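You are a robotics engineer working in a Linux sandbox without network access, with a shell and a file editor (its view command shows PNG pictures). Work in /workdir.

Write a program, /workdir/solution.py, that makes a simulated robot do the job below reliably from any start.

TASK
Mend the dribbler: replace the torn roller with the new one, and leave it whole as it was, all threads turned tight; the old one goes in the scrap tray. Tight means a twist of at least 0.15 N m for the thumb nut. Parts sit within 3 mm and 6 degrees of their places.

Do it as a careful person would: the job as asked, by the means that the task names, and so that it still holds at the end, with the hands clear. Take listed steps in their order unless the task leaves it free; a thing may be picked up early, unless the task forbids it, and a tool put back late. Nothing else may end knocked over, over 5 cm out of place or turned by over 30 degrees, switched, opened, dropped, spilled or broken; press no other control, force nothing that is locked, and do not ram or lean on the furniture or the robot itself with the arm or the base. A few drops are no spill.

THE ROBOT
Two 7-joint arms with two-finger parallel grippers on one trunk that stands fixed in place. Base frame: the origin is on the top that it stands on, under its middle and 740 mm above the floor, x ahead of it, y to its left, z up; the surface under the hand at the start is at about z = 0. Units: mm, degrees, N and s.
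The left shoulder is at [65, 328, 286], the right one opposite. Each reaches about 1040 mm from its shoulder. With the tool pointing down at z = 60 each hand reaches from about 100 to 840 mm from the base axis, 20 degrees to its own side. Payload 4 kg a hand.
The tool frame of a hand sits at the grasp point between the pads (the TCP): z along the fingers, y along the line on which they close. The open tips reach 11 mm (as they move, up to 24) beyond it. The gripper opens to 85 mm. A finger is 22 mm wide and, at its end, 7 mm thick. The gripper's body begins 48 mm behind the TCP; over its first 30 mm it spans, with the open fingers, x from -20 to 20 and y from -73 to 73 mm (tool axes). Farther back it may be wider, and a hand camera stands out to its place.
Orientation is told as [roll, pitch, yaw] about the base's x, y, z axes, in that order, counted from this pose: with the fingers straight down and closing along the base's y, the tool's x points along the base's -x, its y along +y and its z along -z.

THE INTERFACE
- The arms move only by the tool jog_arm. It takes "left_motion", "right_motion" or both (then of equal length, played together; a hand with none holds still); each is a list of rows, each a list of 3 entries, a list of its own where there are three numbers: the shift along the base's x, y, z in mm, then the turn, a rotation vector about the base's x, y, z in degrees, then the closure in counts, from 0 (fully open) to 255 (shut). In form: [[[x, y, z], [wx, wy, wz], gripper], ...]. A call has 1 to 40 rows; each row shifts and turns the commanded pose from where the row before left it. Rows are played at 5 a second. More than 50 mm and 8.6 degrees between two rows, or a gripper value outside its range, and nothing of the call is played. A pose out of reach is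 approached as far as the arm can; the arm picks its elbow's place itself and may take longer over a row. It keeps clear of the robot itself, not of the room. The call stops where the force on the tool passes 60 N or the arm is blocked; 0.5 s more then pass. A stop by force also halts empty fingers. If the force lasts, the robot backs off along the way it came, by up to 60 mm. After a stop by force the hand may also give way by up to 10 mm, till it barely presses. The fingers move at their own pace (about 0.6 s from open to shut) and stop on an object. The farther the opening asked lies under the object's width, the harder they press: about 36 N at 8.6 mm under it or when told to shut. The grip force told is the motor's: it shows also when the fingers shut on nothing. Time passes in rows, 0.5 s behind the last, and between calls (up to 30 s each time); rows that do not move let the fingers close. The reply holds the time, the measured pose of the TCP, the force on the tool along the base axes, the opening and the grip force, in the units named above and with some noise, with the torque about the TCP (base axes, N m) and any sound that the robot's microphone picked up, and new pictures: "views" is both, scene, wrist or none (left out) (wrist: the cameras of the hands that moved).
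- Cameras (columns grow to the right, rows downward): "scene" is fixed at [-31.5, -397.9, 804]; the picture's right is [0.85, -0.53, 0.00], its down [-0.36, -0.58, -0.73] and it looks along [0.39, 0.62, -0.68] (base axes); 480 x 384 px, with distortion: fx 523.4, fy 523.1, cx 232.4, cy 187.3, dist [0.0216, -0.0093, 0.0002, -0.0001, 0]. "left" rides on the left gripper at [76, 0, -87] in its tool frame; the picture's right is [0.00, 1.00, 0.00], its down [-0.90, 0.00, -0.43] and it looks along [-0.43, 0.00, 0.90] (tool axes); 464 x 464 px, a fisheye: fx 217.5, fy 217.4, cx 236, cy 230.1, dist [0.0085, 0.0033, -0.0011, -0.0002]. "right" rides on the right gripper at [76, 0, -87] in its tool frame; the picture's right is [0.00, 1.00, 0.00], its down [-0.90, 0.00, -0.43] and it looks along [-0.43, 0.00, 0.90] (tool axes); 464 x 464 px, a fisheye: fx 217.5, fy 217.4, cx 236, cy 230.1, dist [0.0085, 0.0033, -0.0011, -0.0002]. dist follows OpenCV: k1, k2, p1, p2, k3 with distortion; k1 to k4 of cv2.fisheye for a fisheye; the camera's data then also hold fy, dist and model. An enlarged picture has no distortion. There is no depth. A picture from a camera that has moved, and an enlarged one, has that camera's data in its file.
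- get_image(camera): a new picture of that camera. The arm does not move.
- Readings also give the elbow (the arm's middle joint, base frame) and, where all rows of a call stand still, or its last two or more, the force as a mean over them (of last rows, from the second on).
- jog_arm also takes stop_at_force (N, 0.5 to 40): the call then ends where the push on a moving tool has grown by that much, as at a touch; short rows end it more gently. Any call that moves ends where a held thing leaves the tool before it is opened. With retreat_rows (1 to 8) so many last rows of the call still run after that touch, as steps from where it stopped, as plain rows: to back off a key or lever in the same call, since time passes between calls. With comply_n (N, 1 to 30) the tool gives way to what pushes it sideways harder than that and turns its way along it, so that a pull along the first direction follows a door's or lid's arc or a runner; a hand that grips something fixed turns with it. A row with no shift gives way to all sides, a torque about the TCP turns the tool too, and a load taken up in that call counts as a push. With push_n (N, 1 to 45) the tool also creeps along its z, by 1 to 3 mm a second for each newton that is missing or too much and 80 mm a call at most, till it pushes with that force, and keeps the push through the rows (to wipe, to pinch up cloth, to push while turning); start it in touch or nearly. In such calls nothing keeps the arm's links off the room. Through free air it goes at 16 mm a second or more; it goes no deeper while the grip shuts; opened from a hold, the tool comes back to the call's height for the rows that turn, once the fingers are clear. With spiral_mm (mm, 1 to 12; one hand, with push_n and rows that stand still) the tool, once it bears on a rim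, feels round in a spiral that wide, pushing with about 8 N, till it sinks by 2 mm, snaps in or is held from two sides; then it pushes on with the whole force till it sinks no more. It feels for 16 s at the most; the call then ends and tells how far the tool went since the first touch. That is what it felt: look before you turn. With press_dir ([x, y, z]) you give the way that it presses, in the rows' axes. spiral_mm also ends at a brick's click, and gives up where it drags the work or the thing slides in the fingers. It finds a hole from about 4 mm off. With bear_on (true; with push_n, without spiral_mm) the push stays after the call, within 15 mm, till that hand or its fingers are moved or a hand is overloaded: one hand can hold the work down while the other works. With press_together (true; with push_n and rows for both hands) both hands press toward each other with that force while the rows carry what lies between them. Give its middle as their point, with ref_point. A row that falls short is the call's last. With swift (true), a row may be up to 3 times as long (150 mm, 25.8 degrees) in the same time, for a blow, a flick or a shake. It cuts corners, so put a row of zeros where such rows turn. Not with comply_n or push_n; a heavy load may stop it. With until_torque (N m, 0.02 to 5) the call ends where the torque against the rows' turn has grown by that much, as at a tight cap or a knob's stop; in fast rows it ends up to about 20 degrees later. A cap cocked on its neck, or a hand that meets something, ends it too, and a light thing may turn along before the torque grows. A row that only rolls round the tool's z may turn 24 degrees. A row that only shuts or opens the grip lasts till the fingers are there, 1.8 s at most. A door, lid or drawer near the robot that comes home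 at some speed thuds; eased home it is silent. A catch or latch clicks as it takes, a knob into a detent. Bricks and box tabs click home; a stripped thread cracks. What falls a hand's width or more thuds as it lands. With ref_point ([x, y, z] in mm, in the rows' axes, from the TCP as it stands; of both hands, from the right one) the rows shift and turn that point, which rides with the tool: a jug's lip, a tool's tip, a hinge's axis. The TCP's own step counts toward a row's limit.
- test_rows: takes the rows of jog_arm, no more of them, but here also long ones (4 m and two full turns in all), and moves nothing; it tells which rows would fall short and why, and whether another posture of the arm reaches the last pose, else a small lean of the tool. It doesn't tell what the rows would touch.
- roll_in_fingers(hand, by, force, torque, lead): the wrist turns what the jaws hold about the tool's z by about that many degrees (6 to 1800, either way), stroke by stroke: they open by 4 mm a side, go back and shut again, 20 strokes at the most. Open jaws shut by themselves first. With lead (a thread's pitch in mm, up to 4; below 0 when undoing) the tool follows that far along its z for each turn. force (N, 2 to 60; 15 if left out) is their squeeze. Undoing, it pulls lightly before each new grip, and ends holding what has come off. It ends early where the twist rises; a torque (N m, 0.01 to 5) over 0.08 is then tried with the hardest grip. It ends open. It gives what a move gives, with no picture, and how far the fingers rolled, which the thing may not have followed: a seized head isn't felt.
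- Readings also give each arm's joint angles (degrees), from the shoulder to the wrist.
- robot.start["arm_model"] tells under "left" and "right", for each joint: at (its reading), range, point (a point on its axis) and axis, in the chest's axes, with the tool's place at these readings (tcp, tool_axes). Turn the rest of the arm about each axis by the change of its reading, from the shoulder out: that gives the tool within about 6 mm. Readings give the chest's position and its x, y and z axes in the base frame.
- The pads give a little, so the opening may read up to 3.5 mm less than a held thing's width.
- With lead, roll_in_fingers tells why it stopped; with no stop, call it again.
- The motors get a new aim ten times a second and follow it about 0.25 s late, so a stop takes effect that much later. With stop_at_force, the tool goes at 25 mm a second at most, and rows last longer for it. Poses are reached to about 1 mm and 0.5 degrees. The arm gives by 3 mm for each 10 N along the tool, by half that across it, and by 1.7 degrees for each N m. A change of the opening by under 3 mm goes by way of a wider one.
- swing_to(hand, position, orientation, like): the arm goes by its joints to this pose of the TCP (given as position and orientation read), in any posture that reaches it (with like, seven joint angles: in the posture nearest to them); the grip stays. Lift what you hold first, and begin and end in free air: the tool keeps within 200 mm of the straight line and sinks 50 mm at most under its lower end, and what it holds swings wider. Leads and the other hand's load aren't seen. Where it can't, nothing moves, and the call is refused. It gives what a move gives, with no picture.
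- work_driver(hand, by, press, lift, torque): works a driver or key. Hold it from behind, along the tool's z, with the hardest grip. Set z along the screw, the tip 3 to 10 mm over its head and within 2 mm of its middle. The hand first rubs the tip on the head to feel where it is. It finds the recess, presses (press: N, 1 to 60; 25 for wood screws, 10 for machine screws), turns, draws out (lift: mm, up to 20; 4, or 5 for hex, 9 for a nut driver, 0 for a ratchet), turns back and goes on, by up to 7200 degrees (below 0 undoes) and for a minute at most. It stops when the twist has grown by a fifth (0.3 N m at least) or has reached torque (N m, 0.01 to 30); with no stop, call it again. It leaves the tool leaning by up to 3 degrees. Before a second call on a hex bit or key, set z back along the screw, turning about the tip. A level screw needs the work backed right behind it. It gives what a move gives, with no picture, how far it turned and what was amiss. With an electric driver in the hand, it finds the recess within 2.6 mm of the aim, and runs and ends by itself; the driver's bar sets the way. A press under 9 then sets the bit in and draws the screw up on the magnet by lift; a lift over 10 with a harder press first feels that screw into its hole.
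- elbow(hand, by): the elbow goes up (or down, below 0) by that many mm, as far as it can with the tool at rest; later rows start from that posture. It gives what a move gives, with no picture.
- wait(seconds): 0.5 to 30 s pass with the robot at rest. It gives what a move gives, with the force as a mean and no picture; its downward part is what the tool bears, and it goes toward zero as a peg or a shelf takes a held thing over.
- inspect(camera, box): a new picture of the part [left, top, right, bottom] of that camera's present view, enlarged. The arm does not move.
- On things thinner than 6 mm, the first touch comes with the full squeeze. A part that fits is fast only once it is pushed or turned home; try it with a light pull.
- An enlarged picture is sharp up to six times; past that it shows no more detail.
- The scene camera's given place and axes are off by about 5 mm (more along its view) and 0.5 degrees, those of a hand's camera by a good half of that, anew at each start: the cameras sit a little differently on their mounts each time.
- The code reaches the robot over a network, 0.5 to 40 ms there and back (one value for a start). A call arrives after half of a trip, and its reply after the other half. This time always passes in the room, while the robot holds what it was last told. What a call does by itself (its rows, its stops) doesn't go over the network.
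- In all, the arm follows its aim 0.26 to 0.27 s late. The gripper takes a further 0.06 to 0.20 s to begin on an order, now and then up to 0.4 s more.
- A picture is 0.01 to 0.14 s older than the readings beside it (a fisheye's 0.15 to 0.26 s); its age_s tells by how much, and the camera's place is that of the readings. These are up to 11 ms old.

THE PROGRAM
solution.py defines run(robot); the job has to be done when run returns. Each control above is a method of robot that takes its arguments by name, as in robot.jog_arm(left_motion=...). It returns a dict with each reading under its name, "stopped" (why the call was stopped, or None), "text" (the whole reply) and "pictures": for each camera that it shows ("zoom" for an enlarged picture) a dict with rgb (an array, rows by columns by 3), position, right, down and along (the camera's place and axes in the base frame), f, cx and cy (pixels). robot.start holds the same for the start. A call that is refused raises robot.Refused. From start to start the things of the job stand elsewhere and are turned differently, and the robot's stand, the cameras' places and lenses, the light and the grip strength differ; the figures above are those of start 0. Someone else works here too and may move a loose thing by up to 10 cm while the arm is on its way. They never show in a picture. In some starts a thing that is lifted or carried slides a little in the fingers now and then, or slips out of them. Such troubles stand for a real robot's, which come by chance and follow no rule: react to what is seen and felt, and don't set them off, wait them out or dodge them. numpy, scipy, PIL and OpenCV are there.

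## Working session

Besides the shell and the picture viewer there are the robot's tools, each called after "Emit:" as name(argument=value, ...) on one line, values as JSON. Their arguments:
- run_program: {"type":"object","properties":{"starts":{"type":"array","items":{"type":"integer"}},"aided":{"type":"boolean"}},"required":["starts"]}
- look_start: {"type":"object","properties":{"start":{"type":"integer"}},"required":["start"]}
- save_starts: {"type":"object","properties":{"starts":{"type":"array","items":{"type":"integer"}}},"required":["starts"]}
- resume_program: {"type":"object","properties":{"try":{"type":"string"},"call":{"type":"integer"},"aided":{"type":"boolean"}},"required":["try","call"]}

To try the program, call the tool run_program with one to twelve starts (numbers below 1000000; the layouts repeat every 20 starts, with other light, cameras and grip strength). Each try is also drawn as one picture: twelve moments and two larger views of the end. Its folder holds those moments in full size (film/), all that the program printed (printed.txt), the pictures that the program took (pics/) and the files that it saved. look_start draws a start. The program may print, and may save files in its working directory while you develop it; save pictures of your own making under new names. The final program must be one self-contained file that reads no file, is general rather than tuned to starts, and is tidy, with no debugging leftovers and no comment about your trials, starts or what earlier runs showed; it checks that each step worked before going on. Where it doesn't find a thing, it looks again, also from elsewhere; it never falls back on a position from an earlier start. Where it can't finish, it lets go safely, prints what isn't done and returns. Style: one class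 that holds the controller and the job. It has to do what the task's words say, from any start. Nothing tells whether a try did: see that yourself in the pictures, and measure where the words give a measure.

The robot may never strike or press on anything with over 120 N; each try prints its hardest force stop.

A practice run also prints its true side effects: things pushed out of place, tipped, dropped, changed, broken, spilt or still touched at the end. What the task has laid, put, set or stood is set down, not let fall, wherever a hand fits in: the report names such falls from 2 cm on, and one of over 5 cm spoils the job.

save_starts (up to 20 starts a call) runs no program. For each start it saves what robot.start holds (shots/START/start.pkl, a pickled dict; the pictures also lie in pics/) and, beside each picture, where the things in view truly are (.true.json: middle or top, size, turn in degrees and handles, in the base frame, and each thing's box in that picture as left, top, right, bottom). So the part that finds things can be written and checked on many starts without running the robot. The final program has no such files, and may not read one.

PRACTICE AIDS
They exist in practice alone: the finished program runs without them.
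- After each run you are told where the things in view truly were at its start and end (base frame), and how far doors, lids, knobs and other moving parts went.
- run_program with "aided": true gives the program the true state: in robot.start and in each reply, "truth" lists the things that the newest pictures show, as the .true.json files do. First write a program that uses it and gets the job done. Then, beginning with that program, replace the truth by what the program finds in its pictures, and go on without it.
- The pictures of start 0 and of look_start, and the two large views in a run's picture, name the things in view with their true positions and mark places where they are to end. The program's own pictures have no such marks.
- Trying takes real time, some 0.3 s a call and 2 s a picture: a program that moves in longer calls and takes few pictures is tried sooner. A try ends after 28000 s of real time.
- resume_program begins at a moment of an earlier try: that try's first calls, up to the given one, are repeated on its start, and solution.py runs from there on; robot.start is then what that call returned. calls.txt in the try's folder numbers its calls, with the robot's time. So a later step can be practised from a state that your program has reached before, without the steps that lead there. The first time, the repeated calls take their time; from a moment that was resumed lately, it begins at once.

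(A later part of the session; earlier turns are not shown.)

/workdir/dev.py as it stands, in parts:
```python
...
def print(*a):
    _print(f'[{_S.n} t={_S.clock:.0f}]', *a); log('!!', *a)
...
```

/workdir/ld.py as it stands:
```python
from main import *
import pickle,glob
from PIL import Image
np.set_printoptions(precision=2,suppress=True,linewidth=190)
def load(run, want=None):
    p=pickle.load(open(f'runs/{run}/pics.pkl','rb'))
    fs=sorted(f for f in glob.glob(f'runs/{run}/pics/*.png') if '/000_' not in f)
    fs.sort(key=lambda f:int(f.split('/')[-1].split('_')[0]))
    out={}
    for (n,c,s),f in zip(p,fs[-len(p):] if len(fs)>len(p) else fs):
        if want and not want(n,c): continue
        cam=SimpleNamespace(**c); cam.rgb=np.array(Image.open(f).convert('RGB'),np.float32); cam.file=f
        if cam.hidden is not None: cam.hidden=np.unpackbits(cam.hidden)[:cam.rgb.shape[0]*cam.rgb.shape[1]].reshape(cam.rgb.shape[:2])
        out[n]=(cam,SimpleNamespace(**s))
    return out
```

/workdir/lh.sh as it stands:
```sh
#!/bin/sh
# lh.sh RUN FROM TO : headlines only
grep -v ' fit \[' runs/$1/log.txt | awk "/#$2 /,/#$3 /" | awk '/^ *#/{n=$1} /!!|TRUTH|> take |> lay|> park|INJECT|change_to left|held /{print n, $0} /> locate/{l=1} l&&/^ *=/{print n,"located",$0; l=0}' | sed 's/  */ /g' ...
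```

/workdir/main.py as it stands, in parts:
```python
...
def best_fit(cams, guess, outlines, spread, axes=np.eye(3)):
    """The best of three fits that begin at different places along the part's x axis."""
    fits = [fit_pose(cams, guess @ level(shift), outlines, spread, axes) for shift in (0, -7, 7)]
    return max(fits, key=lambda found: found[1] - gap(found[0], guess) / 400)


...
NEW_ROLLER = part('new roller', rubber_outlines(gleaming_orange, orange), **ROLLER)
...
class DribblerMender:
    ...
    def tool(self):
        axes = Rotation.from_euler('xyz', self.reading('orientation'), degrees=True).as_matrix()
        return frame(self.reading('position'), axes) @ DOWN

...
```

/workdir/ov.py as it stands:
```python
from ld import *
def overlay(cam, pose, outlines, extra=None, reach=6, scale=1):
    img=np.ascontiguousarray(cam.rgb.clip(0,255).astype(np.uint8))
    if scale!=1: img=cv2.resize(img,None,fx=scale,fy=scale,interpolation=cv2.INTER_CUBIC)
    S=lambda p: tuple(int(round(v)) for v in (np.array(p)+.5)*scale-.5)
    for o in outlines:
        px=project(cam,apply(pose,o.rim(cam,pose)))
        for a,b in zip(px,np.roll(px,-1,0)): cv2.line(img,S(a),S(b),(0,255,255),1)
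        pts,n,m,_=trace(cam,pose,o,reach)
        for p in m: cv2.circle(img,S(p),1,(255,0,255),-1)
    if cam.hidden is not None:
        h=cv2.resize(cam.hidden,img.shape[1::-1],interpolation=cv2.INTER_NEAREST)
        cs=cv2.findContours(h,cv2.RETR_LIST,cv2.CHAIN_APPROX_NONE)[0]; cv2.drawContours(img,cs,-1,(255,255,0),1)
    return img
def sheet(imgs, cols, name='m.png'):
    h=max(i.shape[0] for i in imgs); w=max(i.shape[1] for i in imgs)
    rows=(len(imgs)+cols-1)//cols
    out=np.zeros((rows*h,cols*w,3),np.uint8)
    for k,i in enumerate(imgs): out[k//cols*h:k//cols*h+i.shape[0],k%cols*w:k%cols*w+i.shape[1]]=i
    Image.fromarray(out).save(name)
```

Emit:
run_program(starts=[48,283,277,296,269,219,42,271,40,279,231,230], aided=true)

```text
start 48: the program ran to its end; ended at 758 s after 419 calls; force stops 0; side effects: none; picture: runs/048_start48/film.png
truly, at the start (base frame, mm): new roller middle [428.0, 157.0, 9.0], turned -68.0 degrees; bearing bridge middle [360.0, 100.0, 58.0], turned -90.0 degrees; thumb nut middle [372.0, 146.0, 62.0], turned -90.0 degrees; thumb nut middle [372.0, 54.0, 62.0], turned -90.0 degrees; torn roller middle [349.0, 100.0, 40.0], turned -90.0 degrees; scrap top [445.0, -135.0, 4.0], turned -90.0 degrees; scrap tray middle [445.0, -135.0, 15.0], turned -90.0 degrees; leaflet middle [625.0, 126.0, 133.0], turned -89.0 degrees; roller rest middle [300.0, -90.0, 6.0], turned -90.0 degrees
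truly, at the end (base frame, mm): new roller middle [349.0, 101.0, 40.0], turned -90.0 degrees; bearing bridge middle [361.0, 100.0, 58.0], turned -90.0 degrees; thumb nut middle [372.0, 54.0, 62.0], turned -3.0 degrees; thumb nut middle [372.0, 146.0, 62.0], turned -144.0 degrees; torn roller middle [431.0, -111.0, 13.0], turned -91.0 degrees; scrap top [445.0, -135.0, 4.0], turned -90.0 degrees; leaflet middle [625.0, 126.0, 133.0], turned -89.0 degrees; roller rest middle [300.0, -90.0, 6.0], turned -90.0 degrees; scrap tray middle [445.0, -135.0, 15.0], turned -90.0 degrees
[0 t=0] DROPS {('torn roller', 1): -3, ('thumb nut', 3): 10}
[148 t=300] INJECTED drop of torn roller row 16 of 19
[150 t=306] Trying again: the torn roller slipped out of the fingers.
[266 t=448] INJECTED drop of thumb nut row 11 of 12
[268 t=454] Trying again: the thumb nut slipped out of the fingers.
[417 t=756] The dribbler is mended.
[419 t=758] end

start 283: the program ran to its end; ended at 773 s after 441 calls; force stops 0; side effects: none; picture: runs/048_start283/film.png
truly, at the start (base frame, mm): new roller middle [425.0, 90.0, 9.0], turned -101.0 degrees; bearing bridge middle [360.0, 100.0, 58.0], turned -90.0 degrees; thumb nut middle [372.0, 146.0, 62.0], turned -90.0 degrees; thumb nut middle [372.0, 54.0, 62.0], turned -90.0 degrees; torn roller middle [349.0, 100.0, 40.0], turned -90.0 degrees; scrap top [445.0, -135.0, 4.0], turned -90.0 degrees; leaflet middle [586.0, 190.0, 133.0], turned -83.0 degrees; roller rest middle [300.0, -90.0, 6.0], turned -90.0 degrees; scrap tray middle [445.0, -135.0, 15.0], turned -90.0 degrees
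truly, at the end (base frame, mm): new roller middle [349.0, 100.0, 40.0], turned -90.0 degrees; bearing bridge middle [361.0, 101.0, 58.0], turned -90.0 degrees; thumb nut middle [372.0, 146.0, 62.0], turned -123.0 degrees; thumb nut middle [372.0, 54.0, 62.0], turned -137.0 degrees; torn roller middle [446.0, -136.0, 13.0], turned 90.0 degrees; scrap top [445.0, -136.0, 4.0], turned -90.0 degrees; leaflet middle [586.0, 190.0, 133.0], turned -83.0 degrees; roller rest middle [300.0, -90.0, 6.0], turned -90.0 degrees; scrap tray middle [445.0, -136.0, 15.0], turned -90.0 degrees
[0 t=0] DROPS {('new roller', 1): 10, ('torn roller', 1): 3}
[147 t=305] INJECTED drop of torn roller row 6 of 19
[149 t=309] Trying again: the torn roller slipped out of the fingers.
[206 t=377] INJECTED drop of new roller row 8 of 9
[208 t=381] Trying again: the new roller slipped out of the fingers.
[361 t=618] Trying again: the thumb nut has moved.
[439 t=770] The dribbler is mended.
[441 t=773] end

start 277: the program ran to its end; ended at 886 s after 499 calls; force stops 0; side effects: none; picture: runs/048_start277/film.png
truly, at the start (base frame, mm): new roller middle [395.0, 148.0, 9.0], turned -101.0 degrees; bearing bridge middle [310.0, 50.0, 58.0], turned -90.0 degrees; thumb nut middle [322.0, 96.0, 62.0], turned -90.0 degrees; thumb nut middle [322.0, 4.0, 62.0], turned -90.0 degrees; torn roller middle [299.0, 50.0, 40.0], turned -90.0 degrees; scrap top [395.0, -185.0, 4.0], turned -90.0 degrees; leaflet middle [543.0, 123.0, 133.0], turned -91.0 degrees; scrap tray middle [395.0, -185.0, 15.0], turned -90.0 degrees; roller rest middle [250.0, -140.0, 6.0], turned -90.0 degrees
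truly, at the end (base frame, mm): new roller middle [299.0, 50.0, 40.0], turned -90.0 degrees; bearing bridge middle [309.0, 50.0, 58.0], turned -90.0 degrees; thumb nut middle [322.0, 96.0, 62.0], turned 77.0 degrees; thumb nut middle [322.0, 4.0, 62.0], turned -153.0 degrees; torn roller middle [396.0, -185.0, 13.0], turned -90.0 degrees; scrap top [395.0, -185.0, 4.0], turned -90.0 degrees; leaflet middle [543.0, 123.0, 133.0], turned -91.0 degrees; roller rest middle [250.0, -140.0, 6.0], turned -90.0 degrees; scrap tray middle [395.0, -185.0, 15.0], turned -90.0 degrees
[0 t=0] DROPS {('bridge', 2): -5, ('torn roller', 1): 6}
[154 t=309] INJECTED drop of torn roller row 9 of 19
[156 t=313] Trying again: the torn roller slipped out of the fingers.
[208 t=376] Trying again: the new roller has moved.
[259 t=443] INJECTED drop of bridge row 7 of 12
[261 t=447] Trying again: the bridge slipped out of the fingers.
[497 t=883] The dribbler is mended.
[499 t=886] end

start 296: the program ran to its end; ended at 790 s after 458 calls; force stops 0; side effects: none; picture: runs/048_start296/film.png
truly, at the start (base frame, mm): new roller middle [395.0, -17.0, 9.0], turned -176.0 degrees; bearing bridge middle [360.0, 100.0, 58.0], turned -90.0 degrees; thumb nut middle [372.0, 146.0, 62.0], turned -90.0 degrees; thumb nut middle [372.0, 54.0, 62.0], turned -90.0 degrees; scrap top [445.0, -135.0, 4.0], turned -90.0 degrees; leaflet middle [621.0, 119.0, 133.0], turned -90.0 degrees; scrap tray middle [445.0, -135.0, 15.0], turned -90.0 degrees; roller rest middle [300.0, -90.0, 6.0], turned -90.0 degrees
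truly, at the end (base frame, mm): new roller middle [349.0, 101.0, 40.0], turned -90.0 degrees; bearing bridge middle [359.0, 100.0, 58.0], turned -90.0 degrees; thumb nut middle [372.0, 146.0, 62.0], turned -107.0 degrees; thumb nut middle [372.0, 54.0, 62.0], turned -118.0 degrees; torn roller middle [445.0, -134.0, 13.0], turned -90.0 degrees; scrap top [445.0, -135.0, 4.0], turned -90.0 degrees; leaflet middle [621.0, 119.0, 133.0], turned -90.0 degrees; roller rest middle [300.0, -90.0, 6.0], turned -90.0 degrees; scrap tray middle [445.0, -135.0, 15.0], turned -90.0 degrees
[0 t=0] DROPS {('new roller', 1): 10, ('torn roller', 1): 8}
[146 t=298] INJECTED drop of torn roller row 11 of 19
[148 t=303] Trying again: the torn roller slipped out of the fingers.
[203 t=372] INJECTED drop of new roller row 12 of 14
[205 t=377] Trying again: the new roller slipped out of the fingers.
[364 t=625] Trying again: the thumb nut slipped out of the fingers.
[456 t=788] The dribbler is mended.
[458 t=790] end

start 269: the program ran to its end; ended at 822 s after 462 calls; force stops 0; side effects: none; picture: runs/048_start269/film.png
truly, at the start (base frame, mm): new roller middle [207.0, 133.0, 9.0], turned 114.0 degrees; bearing bridge middle [360.0, 100.0, 58.0], turned -90.0 degrees; thumb nut middle [372.0, 146.0, 62.0], turned -90.0 degrees; thumb nut middle [372.0, 54.0, 62.0], turned -90.0 degrees; torn roller middle [349.0, 100.0, 40.0], turned -90.0 degrees; scrap top [445.0, -135.0, 4.0], turned -90.0 degrees; leaflet middle [535.0, 278.0, 133.0], turned -91.0 degrees; roller rest middle [300.0, -90.0, 6.0], turned -90.0 degrees; scrap tray middle [445.0, -135.0, 15.0], turned -90.0 degrees
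truly, at the end (base frame, mm): new roller middle [349.0, 101.0, 40.0], turned -90.0 degrees; bearing bridge middle [359.0, 100.0, 58.0], turned -90.0 degrees; thumb nut middle [372.0, 146.0, 62.0], turned -178.0 degrees; thumb nut middle [372.0, 54.0, 62.0], turned -134.0 degrees; torn roller middle [446.0, -135.0, 13.0], turned -90.0 degrees; scrap top [445.0, -135.0, 4.0], turned -90.0 degrees; leaflet middle [535.0, 278.0, 133.0], turned -91.0 degrees; roller rest middle [300.0, -90.0, 6.0], turned -90.0 degrees; scrap tray middle [445.0, -135.0, 15.0], turned -90.0 degrees
[0 t=0] DROPS {('thumb nut', 2): 4, ('torn roller', 1): 2}
[109 t=251] INJECTED drop of thumb nut row 7 of 12
[111 t=256] Trying again: the thumb nut slipped out of the fingers.
[147 t=301] INJECTED drop of torn roller row 5 of 19
[149 t=305] Trying again: the torn roller slipped out of the fingers.
[273 t=474] Trying again: the thumb nut has moved.
[460 t=819] The dribbler is mended.
[462 t=822] end

start 219: the program ran to its end; ended at 753 s after 419 calls; force stops 0; side effects: none; picture: runs/048_start219/film.png
truly, at the start (base frame, mm): new roller middle [335.0, 178.0, 18.0], turned 162.0 degrees; bearing bridge middle [360.0, 100.0, 58.0], turned -90.0 degrees; thumb nut middle [372.0, 146.0, 62.0], turned -90.0 degrees; thumb nut middle [372.0, 54.0, 62.0], turned -90.0 degrees; scrap top [445.0, -135.0, 4.0], turned -90.0 degrees; leaflet middle [549.0, 276.0, 133.0], turned -80.0 degrees; scrap tray middle [445.0, -135.0, 15.0], turned -90.0 degrees; roller rest middle [300.0, -90.0, 6.0], turned -90.0 degrees
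truly, at the end (base frame, mm): new roller middle [349.0, 100.0, 40.0], turned -90.0 degrees; bearing bridge middle [359.0, 99.0, 58.0], turned -90.0 degrees; thumb nut middle [372.0, 146.0, 62.0], turned -124.0 degrees; thumb nut middle [372.0, 54.0, 62.0], turned -134.0 degrees; torn roller middle [444.0, -135.0, 13.0], turned -90.0 degrees; scrap top [445.0, -135.0, 4.0], turned -90.0 degrees; leaflet middle [549.0, 276.0, 133.0], turned -80.0 degrees; roller rest middle [300.0, -90.0, 6.0], turned -90.0 degrees; scrap tray middle [445.0, -135.0, 15.0], turned -90.0 degrees
[0 t=0] DROPS {('new roller', 1): -3, ('torn roller', 1): 6}
[148 t=300] INJECTED drop of torn roller row 9 of 19
[150 t=304] Trying again: the torn roller slipped out of the fingers.
[205 t=376] INJECTED drop of new roller row 16 of 19
[207 t=382] Trying again: the new roller slipped out of the fingers.
[417 t=751] The dribbler is mended.
[419 t=754] end

start 42: the program ran to its end; ended at 913 s after 535 calls; force stops 0; side effects: none; picture: runs/048_start42/film.png
truly, at the start (base frame, mm): new roller middle [382.0, 10.0, 9.0], turned 153.0 degrees; bearing bridge middle [325.0, -99.0, 58.0], turned -45.0 degrees; thumb nut middle [301.0, -58.0, 62.0], turned -45.0 degrees; thumb nut middle [366.0, -123.0, 62.0], turned -45.0 degrees; torn roller middle [318.0, -107.0, 40.0], turned -45.0 degrees; scrap top [552.0, -205.0, 4.0], turned -45.0 degrees; leaflet middle [424.0, 151.0, 133.0], turned -51.0 degrees; roller rest middle [417.0, -276.0, 6.0], turned -45.0 degrees; scrap tray middle [552.0, -205.0, 15.0], turned -45.0 degrees
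truly, at the end (base frame, mm): new roller middle [318.0, -106.0, 40.0], turned -45.0 degrees; bearing bridge middle [325.0, -100.0, 58.0], turned -45.0 degrees; thumb nut middle [301.0, -58.0, 62.0], turned -99.0 degrees; thumb nut middle [366.0, -123.0, 62.0], turned -179.0 degrees; torn roller middle [555.0, -204.0, 13.0], turned -45.0 degrees; scrap top [552.0, -205.0, 4.0], turned -45.0 degrees; leaflet middle [424.0, 151.0, 133.0], turned -51.0 degrees; roller rest middle [417.0, -276.0, 6.0], turned -45.0 degrees; scrap tray middle [552.0, -205.0, 15.0], turned -45.0 degrees
[0 t=0] DROPS {('torn roller', 1): 10, ('new roller', 1): 3}
[122 t=288] Trying again: the thumb nut slipped out of the fingers.
[185 t=368] INJECTED drop of torn roller row 13 of 19
[187 t=373] Trying again: the torn roller slipped out of the fingers.
[242 t=447] INJECTED drop of new roller row 5 of 24
[244 t=451] Trying again: the new roller slipped out of the fingers.
[533 t=911] The dribbler is mended.
[535 t=913] end

start 271: the program ran to its end; ended at 943 s after 557 calls; force stops 0; side effects: none; picture: runs/048_start271/film.png
truly, at the start (base frame, mm): new roller middle [461.0, -8.0, 9.0], turned -95.0 degrees; bearing bridge middle [360.0, 100.0, 58.0], turned -90.0 degrees; thumb nut middle [372.0, 146.0, 62.0], turned -90.0 degrees; thumb nut middle [372.0, 54.0, 62.0], turned -90.0 degrees; torn roller middle [349.0, 100.0, 40.0], turned -90.0 degrees; scrap top [173.0, -97.0, 4.0], turned 91.0 degrees; roller rest middle [300.0, -90.0, 6.0], turned -90.0 degrees; leaflet middle [615.0, 177.0, 133.0], turned -88.0 degrees; scrap tray middle [173.0, -97.0, 15.0], turned 91.0 degrees
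truly, at the end (base frame, mm): new roller middle [349.0, 100.0, 40.0], turned -90.0 degrees; bearing bridge middle [360.0, 100.0, 58.0], turned -90.0 degrees; thumb nut middle [372.0, 146.0, 62.0], turned 102.0 degrees; thumb nut middle [372.0, 54.0, 62.0], turned -101.0 degrees; torn roller middle [181.0, -83.0, 13.0], turned -90.0 degrees; scrap top [173.0, -97.0, 4.0], turned 91.0 degrees; leaflet middle [615.0, 177.0, 133.0], turned -88.0 degrees; roller rest middle [300.0, -90.0, 6.0], turned -90.0 degrees; scrap tray middle [173.0, -97.0, 15.0], turned 91.0 degrees
[0 t=0] DROPS {('new roller', 1): -2, ('torn roller', 1): -2}
[108 t=249] Trying again: the thumb nut slipped out of the fingers.
[144 t=296] INJECTED drop of torn roller row 16 of 18
[146 t=302] Trying again: the torn roller slipped out of the fingers.
[168 t=331] INJECTED drop of new roller row 10 of 12
[170 t=336] Trying again: the new roller slipped out of the fingers.
[321 t=579] Trying again: the thumb nut slipped out of the fingers.
[427 t=719] Trying again: the thumb nut slipped out of the fingers.
[555 t=940] The dribbler is mended.
[557 t=943] end

start 40: the program ran to its end; ended at 919 s after 525 calls; force stops 0; side effects: none; picture: runs/048_start40/film.png
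truly, at the start (base frame, mm): new roller middle [471.0, 82.0, 9.0], turned 40.0 degrees; bearing bridge middle [360.0, 100.0, 58.0], turned -90.0 degrees; thumb nut middle [372.0, 146.0, 62.0], turned -90.0 degrees; thumb nut middle [372.0, 54.0, 62.0], turned -90.0 degrees; torn roller middle [349.0, 100.0, 40.0], turned -90.0 degrees; scrap top [445.0, -135.0, 4.0], turned -90.0 degrees; leaflet middle [612.0, 300.0, 133.0], turned -91.0 degrees; roller rest middle [300.0, -90.0, 6.0], turned -90.0 degrees; scrap tray middle [445.0, -135.0, 15.0], turned -90.0 degrees
truly, at the end (base frame, mm): new roller middle [349.0, 100.0, 40.0], turned -90.0 degrees; bearing bridge middle [360.0, 101.0, 58.0], turned -90.0 degrees; thumb nut middle [372.0, 54.0, 62.0], turned -132.0 degrees; thumb nut middle [372.0, 146.0, 62.0], turned -127.0 degrees; torn roller middle [445.0, -137.0, 13.0], turned -90.0 degrees; scrap top [445.0, -135.0, 4.0], turned -90.0 degrees; leaflet middle [612.0, 300.0, 133.0], turned -91.0 degrees; roller rest middle [300.0, -90.0, 6.0], turned -90.0 degrees; scrap tray middle [445.0, -135.0, 15.0], turned -90.0 degrees
[0 t=0] DROPS {('new roller', 1): 2, ('torn roller', 1): -5}
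[150 t=300] INJECTED drop of torn roller row 14 of 19
[152 t=306] Trying again: the torn roller slipped out of the fingers.
[176 t=336] Trying again: the torn roller has moved.
[231 t=411] INJECTED drop of new roller row 4 of 20
[233 t=415] Trying again: the new roller slipped out of the fingers.
[272 t=481] Trying again: the new roller did not go into its seat.
[310 t=544] Trying again: the new roller did not go into its seat.
[523 t=916] The dribbler is mended.
[525 t=919] end

start 279: the program ran to its end; ended at 810 s after 455 calls; force stops 0; side effects: none; picture: runs/048_start279/film.png
truly, at the start (base frame, mm): new roller middle [335.0, 178.0, 18.0], turned 162.0 degrees; bearing bridge middle [360.0, 100.0, 58.0], turned -90.0 degrees; thumb nut middle [372.0, 146.0, 62.0], turned -90.0 degrees; thumb nut middle [372.0, 54.0, 62.0], turned -90.0 degrees; torn roller middle [349.0, 100.0, 40.0], turned -90.0 degrees; scrap top [445.0, -135.0, 4.0], turned -90.0 degrees; leaflet middle [549.0, 276.0, 133.0], turned -80.0 degrees; scrap tray middle [445.0, -135.0, 15.0], turned -90.0 degrees; roller rest middle [300.0, -90.0, 6.0], turned -90.0 degrees
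truly, at the end (base frame, mm): new roller middle [349.0, 101.0, 40.0], turned -90.0 degrees; bearing bridge middle [360.0, 101.0, 58.0], turned -90.0 degrees; thumb nut middle [372.0, 146.0, 62.0], turned -56.0 degrees; thumb nut middle [372.0, 54.0, 62.0], turned -137.0 degrees; torn roller middle [448.0, -135.0, 13.0], turned -90.0 degrees; scrap top [445.0, -135.0, 4.0], turned -90.0 degrees; leaflet middle [549.0, 276.0, 133.0], turned -80.0 degrees; roller rest middle [300.0, -90.0, 6.0], turned -90.0 degrees; scrap tray middle [445.0, -135.0, 15.0], turned -90.0 degrees
[0 t=0] DROPS {('torn roller', 1): 4, ('thumb nut', 2): -3}
[105 t=242] INJECTED drop of thumb nut row 9 of 12
[107 t=247] Trying again: the thumb nut slipped out of the fingers.
[169 t=329] INJECTED drop of torn roller row 7 of 19
[171 t=334] Trying again: the torn roller slipped out of the fingers.
[453 t=807] The dribbler is mended.
[455 t=810] end

start 231: the program ran to its end; ended at 749 s after 423 calls; force stops 0; side effects: none; picture: runs/048_start231/film.png
truly, at the start (base frame, mm): new roller middle [461.0, -8.0, 9.0], turned -95.0 degrees; bearing bridge middle [360.0, 100.0, 58.0], turned -90.0 degrees; thumb nut middle [372.0, 146.0, 62.0], turned -90.0 degrees; thumb nut middle [372.0, 54.0, 62.0], turned -90.0 degrees; torn roller middle [349.0, 100.0, 40.0], turned -90.0 degrees; scrap top [173.0, -97.0, 4.0], turned 91.0 degrees; leaflet middle [615.0, 177.0, 133.0], turned -88.0 degrees; roller rest middle [300.0, -90.0, 6.0], turned -90.0 degrees; scrap tray middle [173.0, -97.0, 15.0], turned 91.0 degrees
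truly, at the end (base frame, mm): new roller middle [349.0, 101.0, 40.0], turned -90.0 degrees; bearing bridge middle [361.0, 100.0, 58.0], turned -90.0 degrees; thumb nut middle [372.0, 54.0, 62.0], turned -89.0 degrees; thumb nut middle [372.0, 146.0, 62.0], turned -104.0 degrees; torn roller middle [179.0, -86.0, 13.0], turned -90.0 degrees; scrap top [173.0, -97.0, 4.0], turned 91.0 degrees; leaflet middle [615.0, 177.0, 133.0], turned -88.0 degrees; roller rest middle [300.0, -90.0, 6.0], turned -90.0 degrees; scrap tray middle [173.0, -97.0, 15.0], turned 91.0 degrees
[0 t=0] DROPS {('torn roller', 1): -2, ('new roller', 1): 10}
[148 t=296] INJECTED drop of torn roller row 16 of 18
[150 t=301] Trying again: the torn roller slipped out of the fingers.
[172 t=329] INJECTED drop of new roller row 11 of 12
[174 t=334] Trying again: the new roller slipped out of the fingers.
[224 t=405] Trying again: the bridge has moved.
[278 t=461] Trying again: the thumb nut slipped out of the fingers.
[421 t=746] The dribbler is mended.
[423 t=749] end

start 230: the program ran to its end; ended at 753 s after 426 calls; force stops 0; side effects: none; picture: runs/048_start230/film.png
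truly, at the start (base frame, mm): new roller middle [320.0, 86.0, 18.0], turned 84.0 degrees; bearing bridge middle [360.0, 100.0, 58.0], turned -90.0 degrees; thumb nut middle [372.0, 146.0, 62.0], turned -90.0 degrees; thumb nut middle [372.0, 54.0, 62.0], turned -90.0 degrees; scrap top [445.0, -135.0, 4.0], turned -90.0 degrees; leaflet middle [534.0, 278.0, 133.0], turned -87.0 degrees; roller rest middle [300.0, -90.0, 6.0], turned -90.0 degrees; scrap tray middle [445.0, -135.0, 15.0], turned -90.0 degrees
truly, at the end (base frame, mm): new roller middle [349.0, 100.0, 40.0], turned -90.0 degrees; bearing bridge middle [359.0, 100.0, 58.0], turned -90.0 degrees; thumb nut middle [372.0, 146.0, 62.0], turned -126.0 degrees; thumb nut middle [372.0, 54.0, 62.0], turned -147.0 degrees; torn roller middle [445.0, -135.0, 13.0], turned -90.0 degrees; scrap top [445.0, -135.0, 4.0], turned -90.0 degrees; leaflet middle [534.0, 278.0, 133.0], turned -87.0 degrees; roller rest middle [300.0, -90.0, 6.0], turned -90.0 degrees; scrap tray middle [445.0, -135.0, 15.0], turned -90.0 degrees
[0 t=0] DROPS {('torn roller', 1): 6, ('thumb nut', 3): -5}
[148 t=302] INJECTED drop of torn roller row 9 of 19
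[150 t=306] Trying again: the torn roller slipped out of the fingers.
[272 t=454] INJECTED drop of thumb nut row 6 of 11
[274 t=458] Trying again: the thumb nut slipped out of the fingers.
[424 t=750] The dribbler is mended.
[426 t=753] end
```

```bash
cd /workdir && python3 t61.py 048; ./lh.sh 048_start40 225 350; grep -v ' fit \[' runs/048_start40/log.txt | awk "/#250 /,/#266 /" | cut -c1-220; grep -n "dribbler \[" -A2 runs/048_start40/log.txt runs/047_start40/log.txt
```

```text
048_start219 
048_start219 F[ 0.7 -0.1  0.1]f[-1.  1. -0.]
048_start230 F[ 0.4  0.1 -0.3]f[1. 0. 2.]
048_start231 
048_start231 F[-0.6  0.9  5.4]f[ 0. -1.  0.] W[-0.3  0.5  0.1] F[-0.4  0.5  0.1]
048_start269 F[-0.6  2.2 10.3]f[1. 0. 1.] W[-0.4  1.3  6.3] F[-0.2  1.2  6.1] W[-0.3  0.5  4.4] F[-0.4  0.5  4.3] W[-0.4  0.5  3.3] F[-0.2  0.5  2. ]
048_start271 
048_start271 F[ 0.1 -0.5  0.7]f[-1.  1.  1.]
048_start277 F[ 0.2 -0.7  0.4]f[0. 0. 1.]
048_start279 F[-0.3 -0.1  0.3]f[ 0.  1. -0.]
048_start283 
048_start283 F[ 0.5  0.3 -0.8]f[-1.  1. -1.]
048_start296 
048_start296 F[-0.5 -0.1  9. ]f[ 0. -1.  1.] W[ 0.1 -0.2 -0.8] F[ 0.1 -0.3 -0.7]
048_start40 
048_start40 F[-1.6  1.1 10.1]f[ 1. -0.  0.] W[-2.4  1.5  9.7] F[-0.7  1.5 10. ] W[-0.2  1.4  6.7] F[-0.2  1.4  6.5] W[0.  1.3 5.3] F[0.  1.1 5.2]
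048_start40 F[-0.4 -0.3 13.7]f[-0.  1. -1.] W[ 0.1  0.1 12.5] F[ 0.   0.1 12.5] W[ 0.7 -0.1 11.8] F[ 0.7 -0.2 11.9] W[ 0.7 -0.5 11.8] F[ 0.7 -1.  11.8]
048_start40 F[ 0.1 -0.4  0.8]f[0. 1. 1.]
048_start42 
048_start42 F[-0.3 -0.7  5.5]f[-1.  3. -2.] W[ 0.4 -0.5 -0.1] F[ 0.5 -0.4 -0.2]
048_start48 F[-0.6  0.6  9.8]f[ 0.  1. -0.] W[-0.2  0.4 -0.3] F[-0.3  0.7 -0.1]
#228 > take new roller [471.09 81.76 11.1 ] [ 0. -0.32 39.79] [471.02 81.7 28.1 ] [ 0. 0.32 -140.21]
#231 !! INJECTED drop of new roller row 4 of 20
#233 !! Trying again: the new roller slipped out of the fingers.
#245 located = [453.1 84.83 9.33] [ 0. -0.38 20.19]
#245 TRUTH new roller [453.0, 85.0, 9.0] 20.0 169
#250 > take new roller [453.1 84.83 9.33] [ 0. -0.38 20.19] [453. 84.79 26.33] [ 0. -0.38 20.19]
#256 held [ 0.75 0.34 16.36] [-0. 1.24 -0.11] world [349.34 101.12 85.74] [ 0. 1.14 -90.19]
#256 TRUTH new roller [349.0, 102.0, 86.0] -90.0 169
#264 > park
#268 > lay [189.66 -10.4 25.37] [ 0. -1.24 -89.9 ]
#272 !! Trying again: the new roller did not go into its seat.
#283 located = [190.97 -9.16 9.51] [ 0. 0.39 -90.25]
#283 TRUTH new roller [191.0, -9.0, 9.0] -90.0 171
#288 > take new roller [190.97 -9.16 9.51] [ 0. 0.39 -90.25] [190.97 -9.28 26.51] [ 0. 0.39 -90.25]
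#294 held [-4.32 -0.06 19.19] [0.01 4.74 0.2 ] world [349.56 95.15 62.59] [ 0.09 4.94 -90.39]
#294 TRUTH new roller [350.0, 100.0, 65.0] -90.0 170
#302 > park
#306 > lay [190.04 -4.11 27.77] [ -0.01 -4.74 -89.8 ]
#310 !! Trying again: the new roller did not go into its seat.
#321 located = [189.06 -4.67 9.22] [ 0. -0.15 -90. ]
#321 TRUTH new roller [189.0, -5.0, 9.0] -90.0 171
#326 > take new roller [189.06 -4.67 9.22] [ 0. -0.15 -90. ] [189.06 -4.62 26.22] [ 0. -0.15 -90. ]
#332 held [-0.75 0.16 18.35] [0. 1.2 0.04] world [348.72 98.78 64.55] [ -0.1 1. -90.04]
#332 TRUTH new roller [348.0, 99.0, 64.0] -90.0 170
#343 located = [348.53 99.93 39.81] [ 0. 0.23 -90.03]
#343 TRUTH new roller [349.0, 100.0, 40.0] -90.0 170
    #250 inspect {'camera': 'right', 'box': [148, 148, 309, 309]}
    > take new roller [453.1   84.83   9.33] [ 0.   -0.38 20.19] [453.    84.79  26.33] [ 0.   -0.38 20.19]
     #251 434 9r {'stop_at_force': 4} [453.4, 86.3, 25.1] [0.0, -0.4, 20.1] F [1.2, -0.3, 0.3] M [0.0, -0.02, -0.02] w 32.0 j7 127.3 ez 506 
     #252 435 1r  [453.5, 86.3, 25.1] [0.0, -0.4, 20.1] F [0.08, 0.11, 0.31] M [-0.02, 0.0, -0.01] w 17.7 j7 127.3 ez 506 
     #253 437 5r {'stop_at_force': 15} [451.9, 86.5, 51.1] [0.0, -0.5, 20.1] F [-0.2, -0.4, -0.3] M [-0.04, 0.04, 0.0] w 17.7 j7 128.0 ez 522 
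  > bring_over [349.06  99.91  40.  ] [  0.   0. -90.] 15
   > carry [349.06  98.93  55.76] [  0.    -0.02 -90.09]
    #254 441 17r  [348.8, 100.4, 102.1] [0.0, -0.1, -90.4] F [0.2, -0.5, -1.0] M [-0.01, 0.0, 0.01] w 17.7 j7 26.1 ez 605 
   > measure_load
    #255 442 2r  [349.0, 100.4, 102.1] [0.0, -0.1, -90.3] F [-0.3, 0.09, -0.13] M [-0.01, -0.01, 0.03] w 17.7 j7 26.2 ez 605 
    #256 inspect {'camera': 'right', 'box': [138, 160, 327, 350]}
    held [ 0.75  0.34 16.36] [-0.    1.24 -0.11] world [349.34 101.12  85.74] [  0.     1.14 -90.19]
       TRUTH new roller [349.0, 102.0, 86.0] -90.0 169
   #257 443 4r  [349.9, 101.9, 72.6] [0.3, -1.2, -90.3] F [-0.3, 0.0, -0.3] M [-0.02, 0.03, 0.0] w 17.7 j7 25.1 ez 587 
   = [348.72  99.52  56.37] [  0.    -1.24 -90.11]
  #258 445 12r {'stop_at_force': 3.0} [349.8, 101.1, 66.5] [0.3, -1.2, -90.3] F [-0.3, -0.7, 0.5] M [0.06, -0.01, 0.0] w 17.7 j7 25.0 ez 587 stopped in row 5 (right hand): the force on the tool changed by as much as was 
  #259 452 35r {'push_n': 3} [350.2, 101.9, 66.1] [0.3, -0.9, -90.3] F [1.4, 2.3, 3.0] M [0.2, 0.01, -0.05] w 17.7 j7 25.1 ez 586 
  #260 453 9r {'stop_at_force': 3.0} [350.2, 100.2, 66.4] [0.2, -1.1, -90.2] F [0.3, -1.7, 3.1] M [0.13, 0.01, 0.01] w 17.7 j7 25.2 ez 588 stopped in row 3 (right hand): the force on the tool changed by as much as was as
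  #261 461 35r {'push_n': 3} [350.1, 99.7, 63.1] [-0.2, -1.6, -90.1] F [-0.8, -3.1, 1.3] M [0.05, -0.01, 0.01] w 17.7 j7 25.4 ez 583 
  #262 462 7r {'stop_at_force': 3.0} [350.1, 99.7, 62.9] [-0.2, -1.5, -90.1] F [-1.7, -0.8, 1.2] M [0.01, 0.03, 0.06] w 17.7 j7 25.5 ez 583 stopped in row 3 (right hand): the force on the tool changed by as much as was a
  #263 469 35r {'push_n': 3} [350.0, 99.5, 61.7] [-0.1, -1.3, -89.8] F [-2.0, -1.7, 0.9] M [0.02, 0.06, 0.14] w 17.7 j7 25.5 ez 583 
  #264 470 6r {'stop_at_force': 3.0} [349.8, 99.5, 61.6] [0.0, -1.2, -89.9] F [-1.3, -0.5, -0.7] M [0.0, 0.05, 0.03] w 17.7 j7 25.4 ez 582 stopped in row 2 (right hand): the force on the tool changed by as much as was as
  > park
   > free_place
    #265 test_rows every row is in reach
    = [189.66 -10.4   25.37] [  0.    -1.24 -89.9 ]
   > carry [189.66 -10.4   25.37] [  0.    -1.24 -89.9 ]
    #266 474 15r  [191.2, -10.9, 60.5] [0.1, -1.2, -90.0] F [-0.2, 0.4, 0.1] M [0.02, -0.02, 0.0] w 17.7 j7 10.5 ez 650 
runs/048_start40/log.txt:37:  dribbler [360.06  99.91   0.  ] [ 0.  0. -0.] mount [ 75.75   0.6  -87.48]
runs/048_start40/log.txt-38-     TRUTH bearing bridge [360.0, 100.0, 58.0] -90.0 0
runs/048_start40/log.txt-39- > change_to right
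--
runs/047_start40/log.txt:38:  dribbler [360.1   99.91   0.  ] [ 0.    0.   -0.14] mount [ 75.77   0.52 -87.49]
runs/047_start40/log.txt-39-     TRUTH bearing bridge [360.0, 100.0, 58.0] -90.0 0
runs/047_start40/log.txt-40- > change_to right
```

```bash
cd /workdir && cat t27.py; cat t60.py | head -80; awk "/#293 /,/#296 /" runs/048_start40/log.txt | cut -c1-330; grep -h "commanded pose now" -r runs/048_start40/calls.txt | head -2
```

```text
from ov import *
import sys
ims=[]
for a in sys.argv[1:]:
    if '_' in a: D=load(a); continue
    n=int(a)
    k=min(D,key=lambda k:abs(k-n)); im=np.ascontiguousarray(D[k][0].rgb.astype(np.uint8)); cv2.putText(im,str(k),(5,20),0,.7,(255,255,255),2); ims.append(cv2.resize(im,(380,380),interpolation=cv2.INTER_AREA))
sheet(ims,4)
import sys; sys.argv=['','main']
from t55 import *
import os
R=collections.defaultdict(list)
for run in [r for r in sorted(os.listdir('runs')) if r[:3]>='046' and os.path.exists(f'runs/{r}/pics.pkl')]:
    D=load(run); g0=start_green(run); L=open(f'runs/{run}/log.txt').read().split('\n'); C=cases(run); used={n for c in C for n in c[2]}
    ns=sorted(D); locs={c[2][1]:c for c in C if c[0]=='loc'}
    for a,n in zip(ns,ns[1:]):
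        cam0,s=D[n]
        tray=[t for t in s.truth if t['name']=='scrap tray']; tray=tray and level(*tray[0]['centre'][:2],0,tray[0]['yaw'])
        for lv in (0,185,205,220):
            cam=gained(cam0,(lv or g0)/g0)
            if cam.dist is not None:
                b=[t for t in s.truth if 'bridge' in t['name']]; nuts=[level(*t['centre']) for t in s.truth if 'nut' in t['name']]
                if n>200 and b and b[0]['centre'][2]>50 and not s.load:
                    v=from_above(cam); f=[p for _,p in sightings(v,NUT) if gap(p,s.dribbler)<200 and min(gap(p,q) for q in nuts)>35]
                    R['false nuts',lv].append((len(f),run[9:],n))
                continue
            if n in used: continue
            if s.load in ('thumb nut','bridge') and s.tool[2,2]<-.85:
                item=ITEMS[s.load]; cam.hidden=cam.hidden.copy(); fill_hull(cam.hidden,project(cam,apply(s.tool@s.held,item.bounds*1.1)))
                ground=np.vstack([ring(sh*item.room,0) for sh in (.3,.5)])+s.tool[:3,3]*[1,1,0]; shown=ground[visible(cam,project(cam,ground)[None])[0]]
                if len(shown): R['ground',lv].append((not_table(colours(cam,shown)).mean(),run[9:],n))
            elif s.load=='torn roller':
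                cam.hidden=cam.hidden.copy()
                p,q=best_fit([cam],s.tool@s.held,TORN_ROLLER.outlines,[3,.4,3,.1,3,.4],s.tool[:3,:3]); R['-held torn',lv].append((-q,run[9:],n))
                fill_hull(cam.hidden,project(cam,apply(s.tool@s.held,TORN_ROLLER.bounds*1.1)))
                R['-tray fit',lv].append((-fit_pose([cam],tray,[TRAY_OUTLINE],[10,10,.01,.01,.01,8])[1],run[9:],n))
            elif a in locs and not s.load:
                _,name,_,ref=locs[a]
                if [t for t in s.truth if name in t['name']]!=[t for t in D[a][1].truth if name in t['name']] or ref[2,2]<.9: continue
                p,q=fit_pose([cam],ref,ITEMS[name].outlines,[4,4,.01,.01,.01,3]); R['-still q '+name,lv].append((-q,run[9:],n)); R['still gap '+name,lv].append((gap(p,ref),run[9:],n))
            elif len(tray) and gap(tray,s.tool)<20:
                R['tray red',lv].append((red(colours(cam,apply(tray,[[x,y,12] for x in range(-30,31,4) for y in range(-38,39,2)]))).mean(),run[9:],n))
for k in sorted(R): print(k,len(R[k]),[(round(float(v),2),r,n) for v,r,n in sorted(R[k])[::-1][:4]])
    #293 505 2r  [349.6, 99.4, 81.8] [0.1, 0.2, -90.2] F [-0.04, -0.03, -0.34] M [0.01, 0.03, -0.01] w 17.5 j7 25.7 ez 594 
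    #294 inspect {'camera': 'right', 'box': [139, 161, 327, 350]}
       fit [-4.77 -0.06  2.7   0.    4.65  0.25] 0.65
       fit [-11.74  -0.03   2.69   0.     4.7    0.21] 0.64
       fit [ 2.18 -0.07  2.75  0.    4.61  0.25] 0.65
    held [-4.32 -0.06 19.19] [0.01 4.74 0.2 ] world [349.56  95.15  62.59] [  0.09   4.94 -90.39]
       TRUTH new roller [350.0, 100.0, 65.0] -90.0 170
   #295 506 2r  [349.7, 106.3, 74.8] [0.1, -4.7, -89.8] F [-0.1, 0.4, -0.5] M [0.02, 0.02, 0.0] w 17.5 j7 24.0 ez 578 
   = [349.1  105.81  58.77] [ -0.01  -4.74 -89.8 ]
  #296 508 12r {'stop_at_force': 3.0} [348.8, 106.2, 72.5] [0.1, -4.7, -89.8] F [0.7, 0.5, -1.1] M [0.0, -0.02, 0.01] w 17.5 j7 23.9 ez 579 stopped in row 4 (right hand): the force on the tool changed by as much as was asked; the commanded pose now l
```

```bash
cd /workdir && cat ov.py; sed -n 1,70p t55.py
```

```text
from ld import *
def overlay(cam, pose, outlines, extra=None, reach=6, scale=1):
    img=np.ascontiguousarray(cam.rgb.clip(0,255).astype(np.uint8))
    if scale!=1: img=cv2.resize(img,None,fx=scale,fy=scale,interpolation=cv2.INTER_CUBIC)
    S=lambda p: tuple(int(round(v)) for v in (np.array(p)+.5)*scale-.5)
    for o in outlines:
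        px=project(cam,apply(pose,o.rim(cam,pose)))
        for a,b in zip(px,np.roll(px,-1,0)): cv2.line(img,S(a),S(b),(0,255,255),1)
        pts,n,m,_=trace(cam,pose,o,reach)
        for p in m: cv2.circle(img,S(p),1,(255,0,255),-1)
    if cam.hidden is not None:
        h=cv2.resize(cam.hidden,img.shape[1::-1],interpolation=cv2.INTER_NEAREST)
        cs=cv2.findContours(h,cv2.RETR_LIST,cv2.CHAIN_APPROX_NONE)[0]; cv2.drawContours(img,cs,-1,(255,255,0),1)
    return img
def sheet(imgs, cols, name='m.png'):
    h=max(i.shape[0] for i in imgs); w=max(i.shape[1] for i in imgs)
    rows=(len(imgs)+cols-1)//cols
    out=np.zeros((rows*h,cols*w,3),np.uint8)
    for k,i in enumerate(imgs): out[k//cols*h:k//cols*h+i.shape[0],k%cols*w:k%cols*w+i.shape[1]]=i
    Image.fromarray(out).save(name)
# close-up fits against truth under other exposures:  t55.py module what...
import sys, importlib
mod=sys.argv.pop(1)
import t53
from t53 import *
M=importlib.import_module(mod)
ITEMS={i.name:i for i in (M.NEW_ROLLER,M.NUT,M.BRIDGE,M.TORN_ROLLER)}
LEVELS=(100,185,205,220)
def allcases(run,D):
    out=cases(run); have={c[2][0] for c in out}
    L=open(f'runs/{run}/log.txt').read().split('\n')
    for i,l in enumerate(L):
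        m=re.match(r'(\s*)> locate (new roller|bridge) \. ',l)
        if m:
            ins=[int(x.split()[0][1:]) for x in L[i+1:i+16] if ' inspect ' in x][:2]
            if len(ins)==2 and ins[0] not in have:
                ts=[[t for t in D[n][1].truth if m.group(2) in t['name']] for n in ins]
                if ts[0] and ts[1] and ts[0][0]['centre']==ts[1][0]['centre']:
                    t=ts[1][0]; p=level(*t['centre'],t['yaw'])
                    out.append(('loc',m.group(2),ins,p if 'roller' in t['name'] else p@level(z=-12,yaw=90)))
    return out
def one(run):
    D=load(run,lambda n,c:c['dist'] is None); g0=start_green(run); res=[]
    for kind,name,ins,ref in allcases(run,D):
        name=name or D[ins[0]][1].load; item=ITEMS[name]; rng=np.random.default_rng(ins[0])
        if not any(w in name for w in WANT): continue
        t=[t for t in D[ins[-1]][1].truth if t['name']==name]
        if t and 'roller' in name: ref=ref@level((np.array(t[0]['centre'])-ref[:3,3])@ref[:3,0])
        d=rng.normal(size=6); seat=kind=='loc' and ref[2,3]>35
        for L in (g0,)+LEVELS:
            if L<g0-5 and L!=100 or L==100 and g0>150: continue
            cams=[gained(D[n][0],L/g0) for n in ins]; ga=0
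            if kind=='loc':
                pose,q=M.fit_part(cams,item,nudged(ref,d*[5,5,1,0,0,3]*(.3 if seat else 1))); ok=q>.55
                ga=sum(M.gear_ahead(c,ref) for c in cams) if 'roller' in name else M.block_shown(cams,ref) if name=='bridge' else 0
            else:
                s=D[ins[0]][1]
                pose,q=M.best_fit(cams,nudged(ref,d*[1.5,0,.7,0,1,0],s.tool[:3,:3]),item.outlines,[3,.4,3,.1,3,.4],s.tool[:3,:3]); ok=q>.4
            e=inv(ref)@pose
            ang=np.degrees(np.arccos(np.clip(e[2,2] if item is M.NUT else e[0,0] if 'roller' in name else (np.trace(e)-2)/2,-1,1)))
            res.append((run,ins[0],0 if L==g0 else L,('seat' if seat else kind)+' '+name,ok,norm(e[:3,3]),ang,q,ga))
    if 'cal' in WANT:
        ns=sorted(D)[:6]; drib=D[sorted(D)[7]][1].dribbler; mount0=D[ns[0]][1].mount; mount1=D[sorted(D)[7]][1].mount; d0=D[ns[0]][1].dribbler
        for L in (g0,)+LEVELS[2:]:
            cams=[gained(D[n][0],L/g0) for n in ns]
            def scene(x):
                pose, slip = d0 @ level(x[0], x[1], 0, x[2]), nudged(np.eye(4), x[3:])
                moved = [SimpleNamespace(**{**vars(cam), 'pose': cam.pose @ slip}) for cam in cams]
                return [(cam, *item) for cam in moved for item in ((pose, M.PLATE_OUTLINE), (pose @ BRIDGE_SEAT, M.BRIDGE_OUTLINE))]
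            x,q=M.fit(scene,[8, 8, 5, 3, 3, 3, .5, .5, .5])
            e=inv(drib)@d0@level(x[0],x[1],0,x[2]); em=inv(mount1)@mount0@nudged(np.eye(4),x[3:])
            res.append((run,ns[0],0 if L==g0 else L,'cal',q>.5,max(norm(e[:3,3]),norm(em[:3,3])),norm(turn_vector(e[:3,:3])),q,0))
    return res
if __name__=='__main__':
    import os
    runs=[r for r in sorted(os.listdir('runs')) if r[:3]>='046' and os.path.exists(f'runs/{r}/pics.pkl')]
    with Pool(2) as p: res=sum(p.map(one,runs,1),[])
    for k in sorted({r[3] for r in res}):
        print(k)
        for L in (0,)+LEVELS:
            a=np.array([r[4:] for r in res if r[3]==k and r[2]==L],float)
            if not len(a): continue
            g=a[:,0]>0
            print(f'   {L:3}: ok {g.sum()}/{len(a)} bad {np.sum(g&((a[:,1]>3)|(a[:,2]>4)))} e {np.median(a[g,1]):.1f}/{a[g,1].max():.1f} q {np.median(a[:,3]):.2f}/{a[:,3].min():.2f} g {a[:,4].min():.2f}',
                  [(r[0][9:],r[1],round(r[5],1),round(r[6]),round(float(r[7]),2)) for r in res if r[3]==k and r[2]==L and (not r[4] or r[5]>3 or r[6]>4)][:5].__repr__().replace('np.float64','').replace(' ',''))
```

```bash
cd /workdir && cat ld.py; cat > t62.py <<'EOF'
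from ov import *
import main as M
D=load('048_start40')
ims=[]
for n in (256,294,332):
    cam,s=D[n]
    p,q=M.best_fit([cam],s.tool@s.held,M.NEW_ROLLER.outlines,[3,.4,3,.1,3,.4],s.tool[:3,:3])
    print(n,(inv(s.tool)@p)[:3,3],q,s.held[:3,3])
    ims.append(overlay(cam,p,M.NEW_ROLLER.outlines))
for n in (256,294,332): ims.append(D[n][0].rgb.astype(np.uint8))
sheet(ims,3)
EOF
python3 t62.py
```

```text
from main import *
import pickle,glob
from PIL import Image
np.set_printoptions(precision=2,suppress=True,linewidth=190)
def load(run, want=None):
    p=pickle.load(open(f'runs/{run}/pics.pkl','rb'))
    fs=sorted(f for f in glob.glob(f'runs/{run}/pics/*.png') if '/000_' not in f)
    fs.sort(key=lambda f:int(f.split('/')[-1].split('_')[0]))
    out={}
    for (n,c,s),f in zip(p,fs[-len(p):] if len(fs)>len(p) else fs):
        if want and not want(n,c): continue
        cam=SimpleNamespace(**c); cam.rgb=np.array(Image.open(f).convert('RGB'),np.float32); cam.file=f
        if cam.hidden is not None: cam.hidden=np.unpackbits(cam.hidden)[:cam.rgb.shape[0]*cam.rgb.shape[1]].reshape(cam.rgb.shape[:2])
        out[n]=(cam,SimpleNamespace(**s))
    return out
256 [ 0.75  0.15 16.36] 0.8 [ 0.99  0.   15.76]
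294 [-4.38  0.06 19.33] 0.6542056074766355 [ 0.45  0.   16.49]
332 [-0.85  0.16 18.65] 0.7542372881355932 [ 0.2  -0.   18.18]
```

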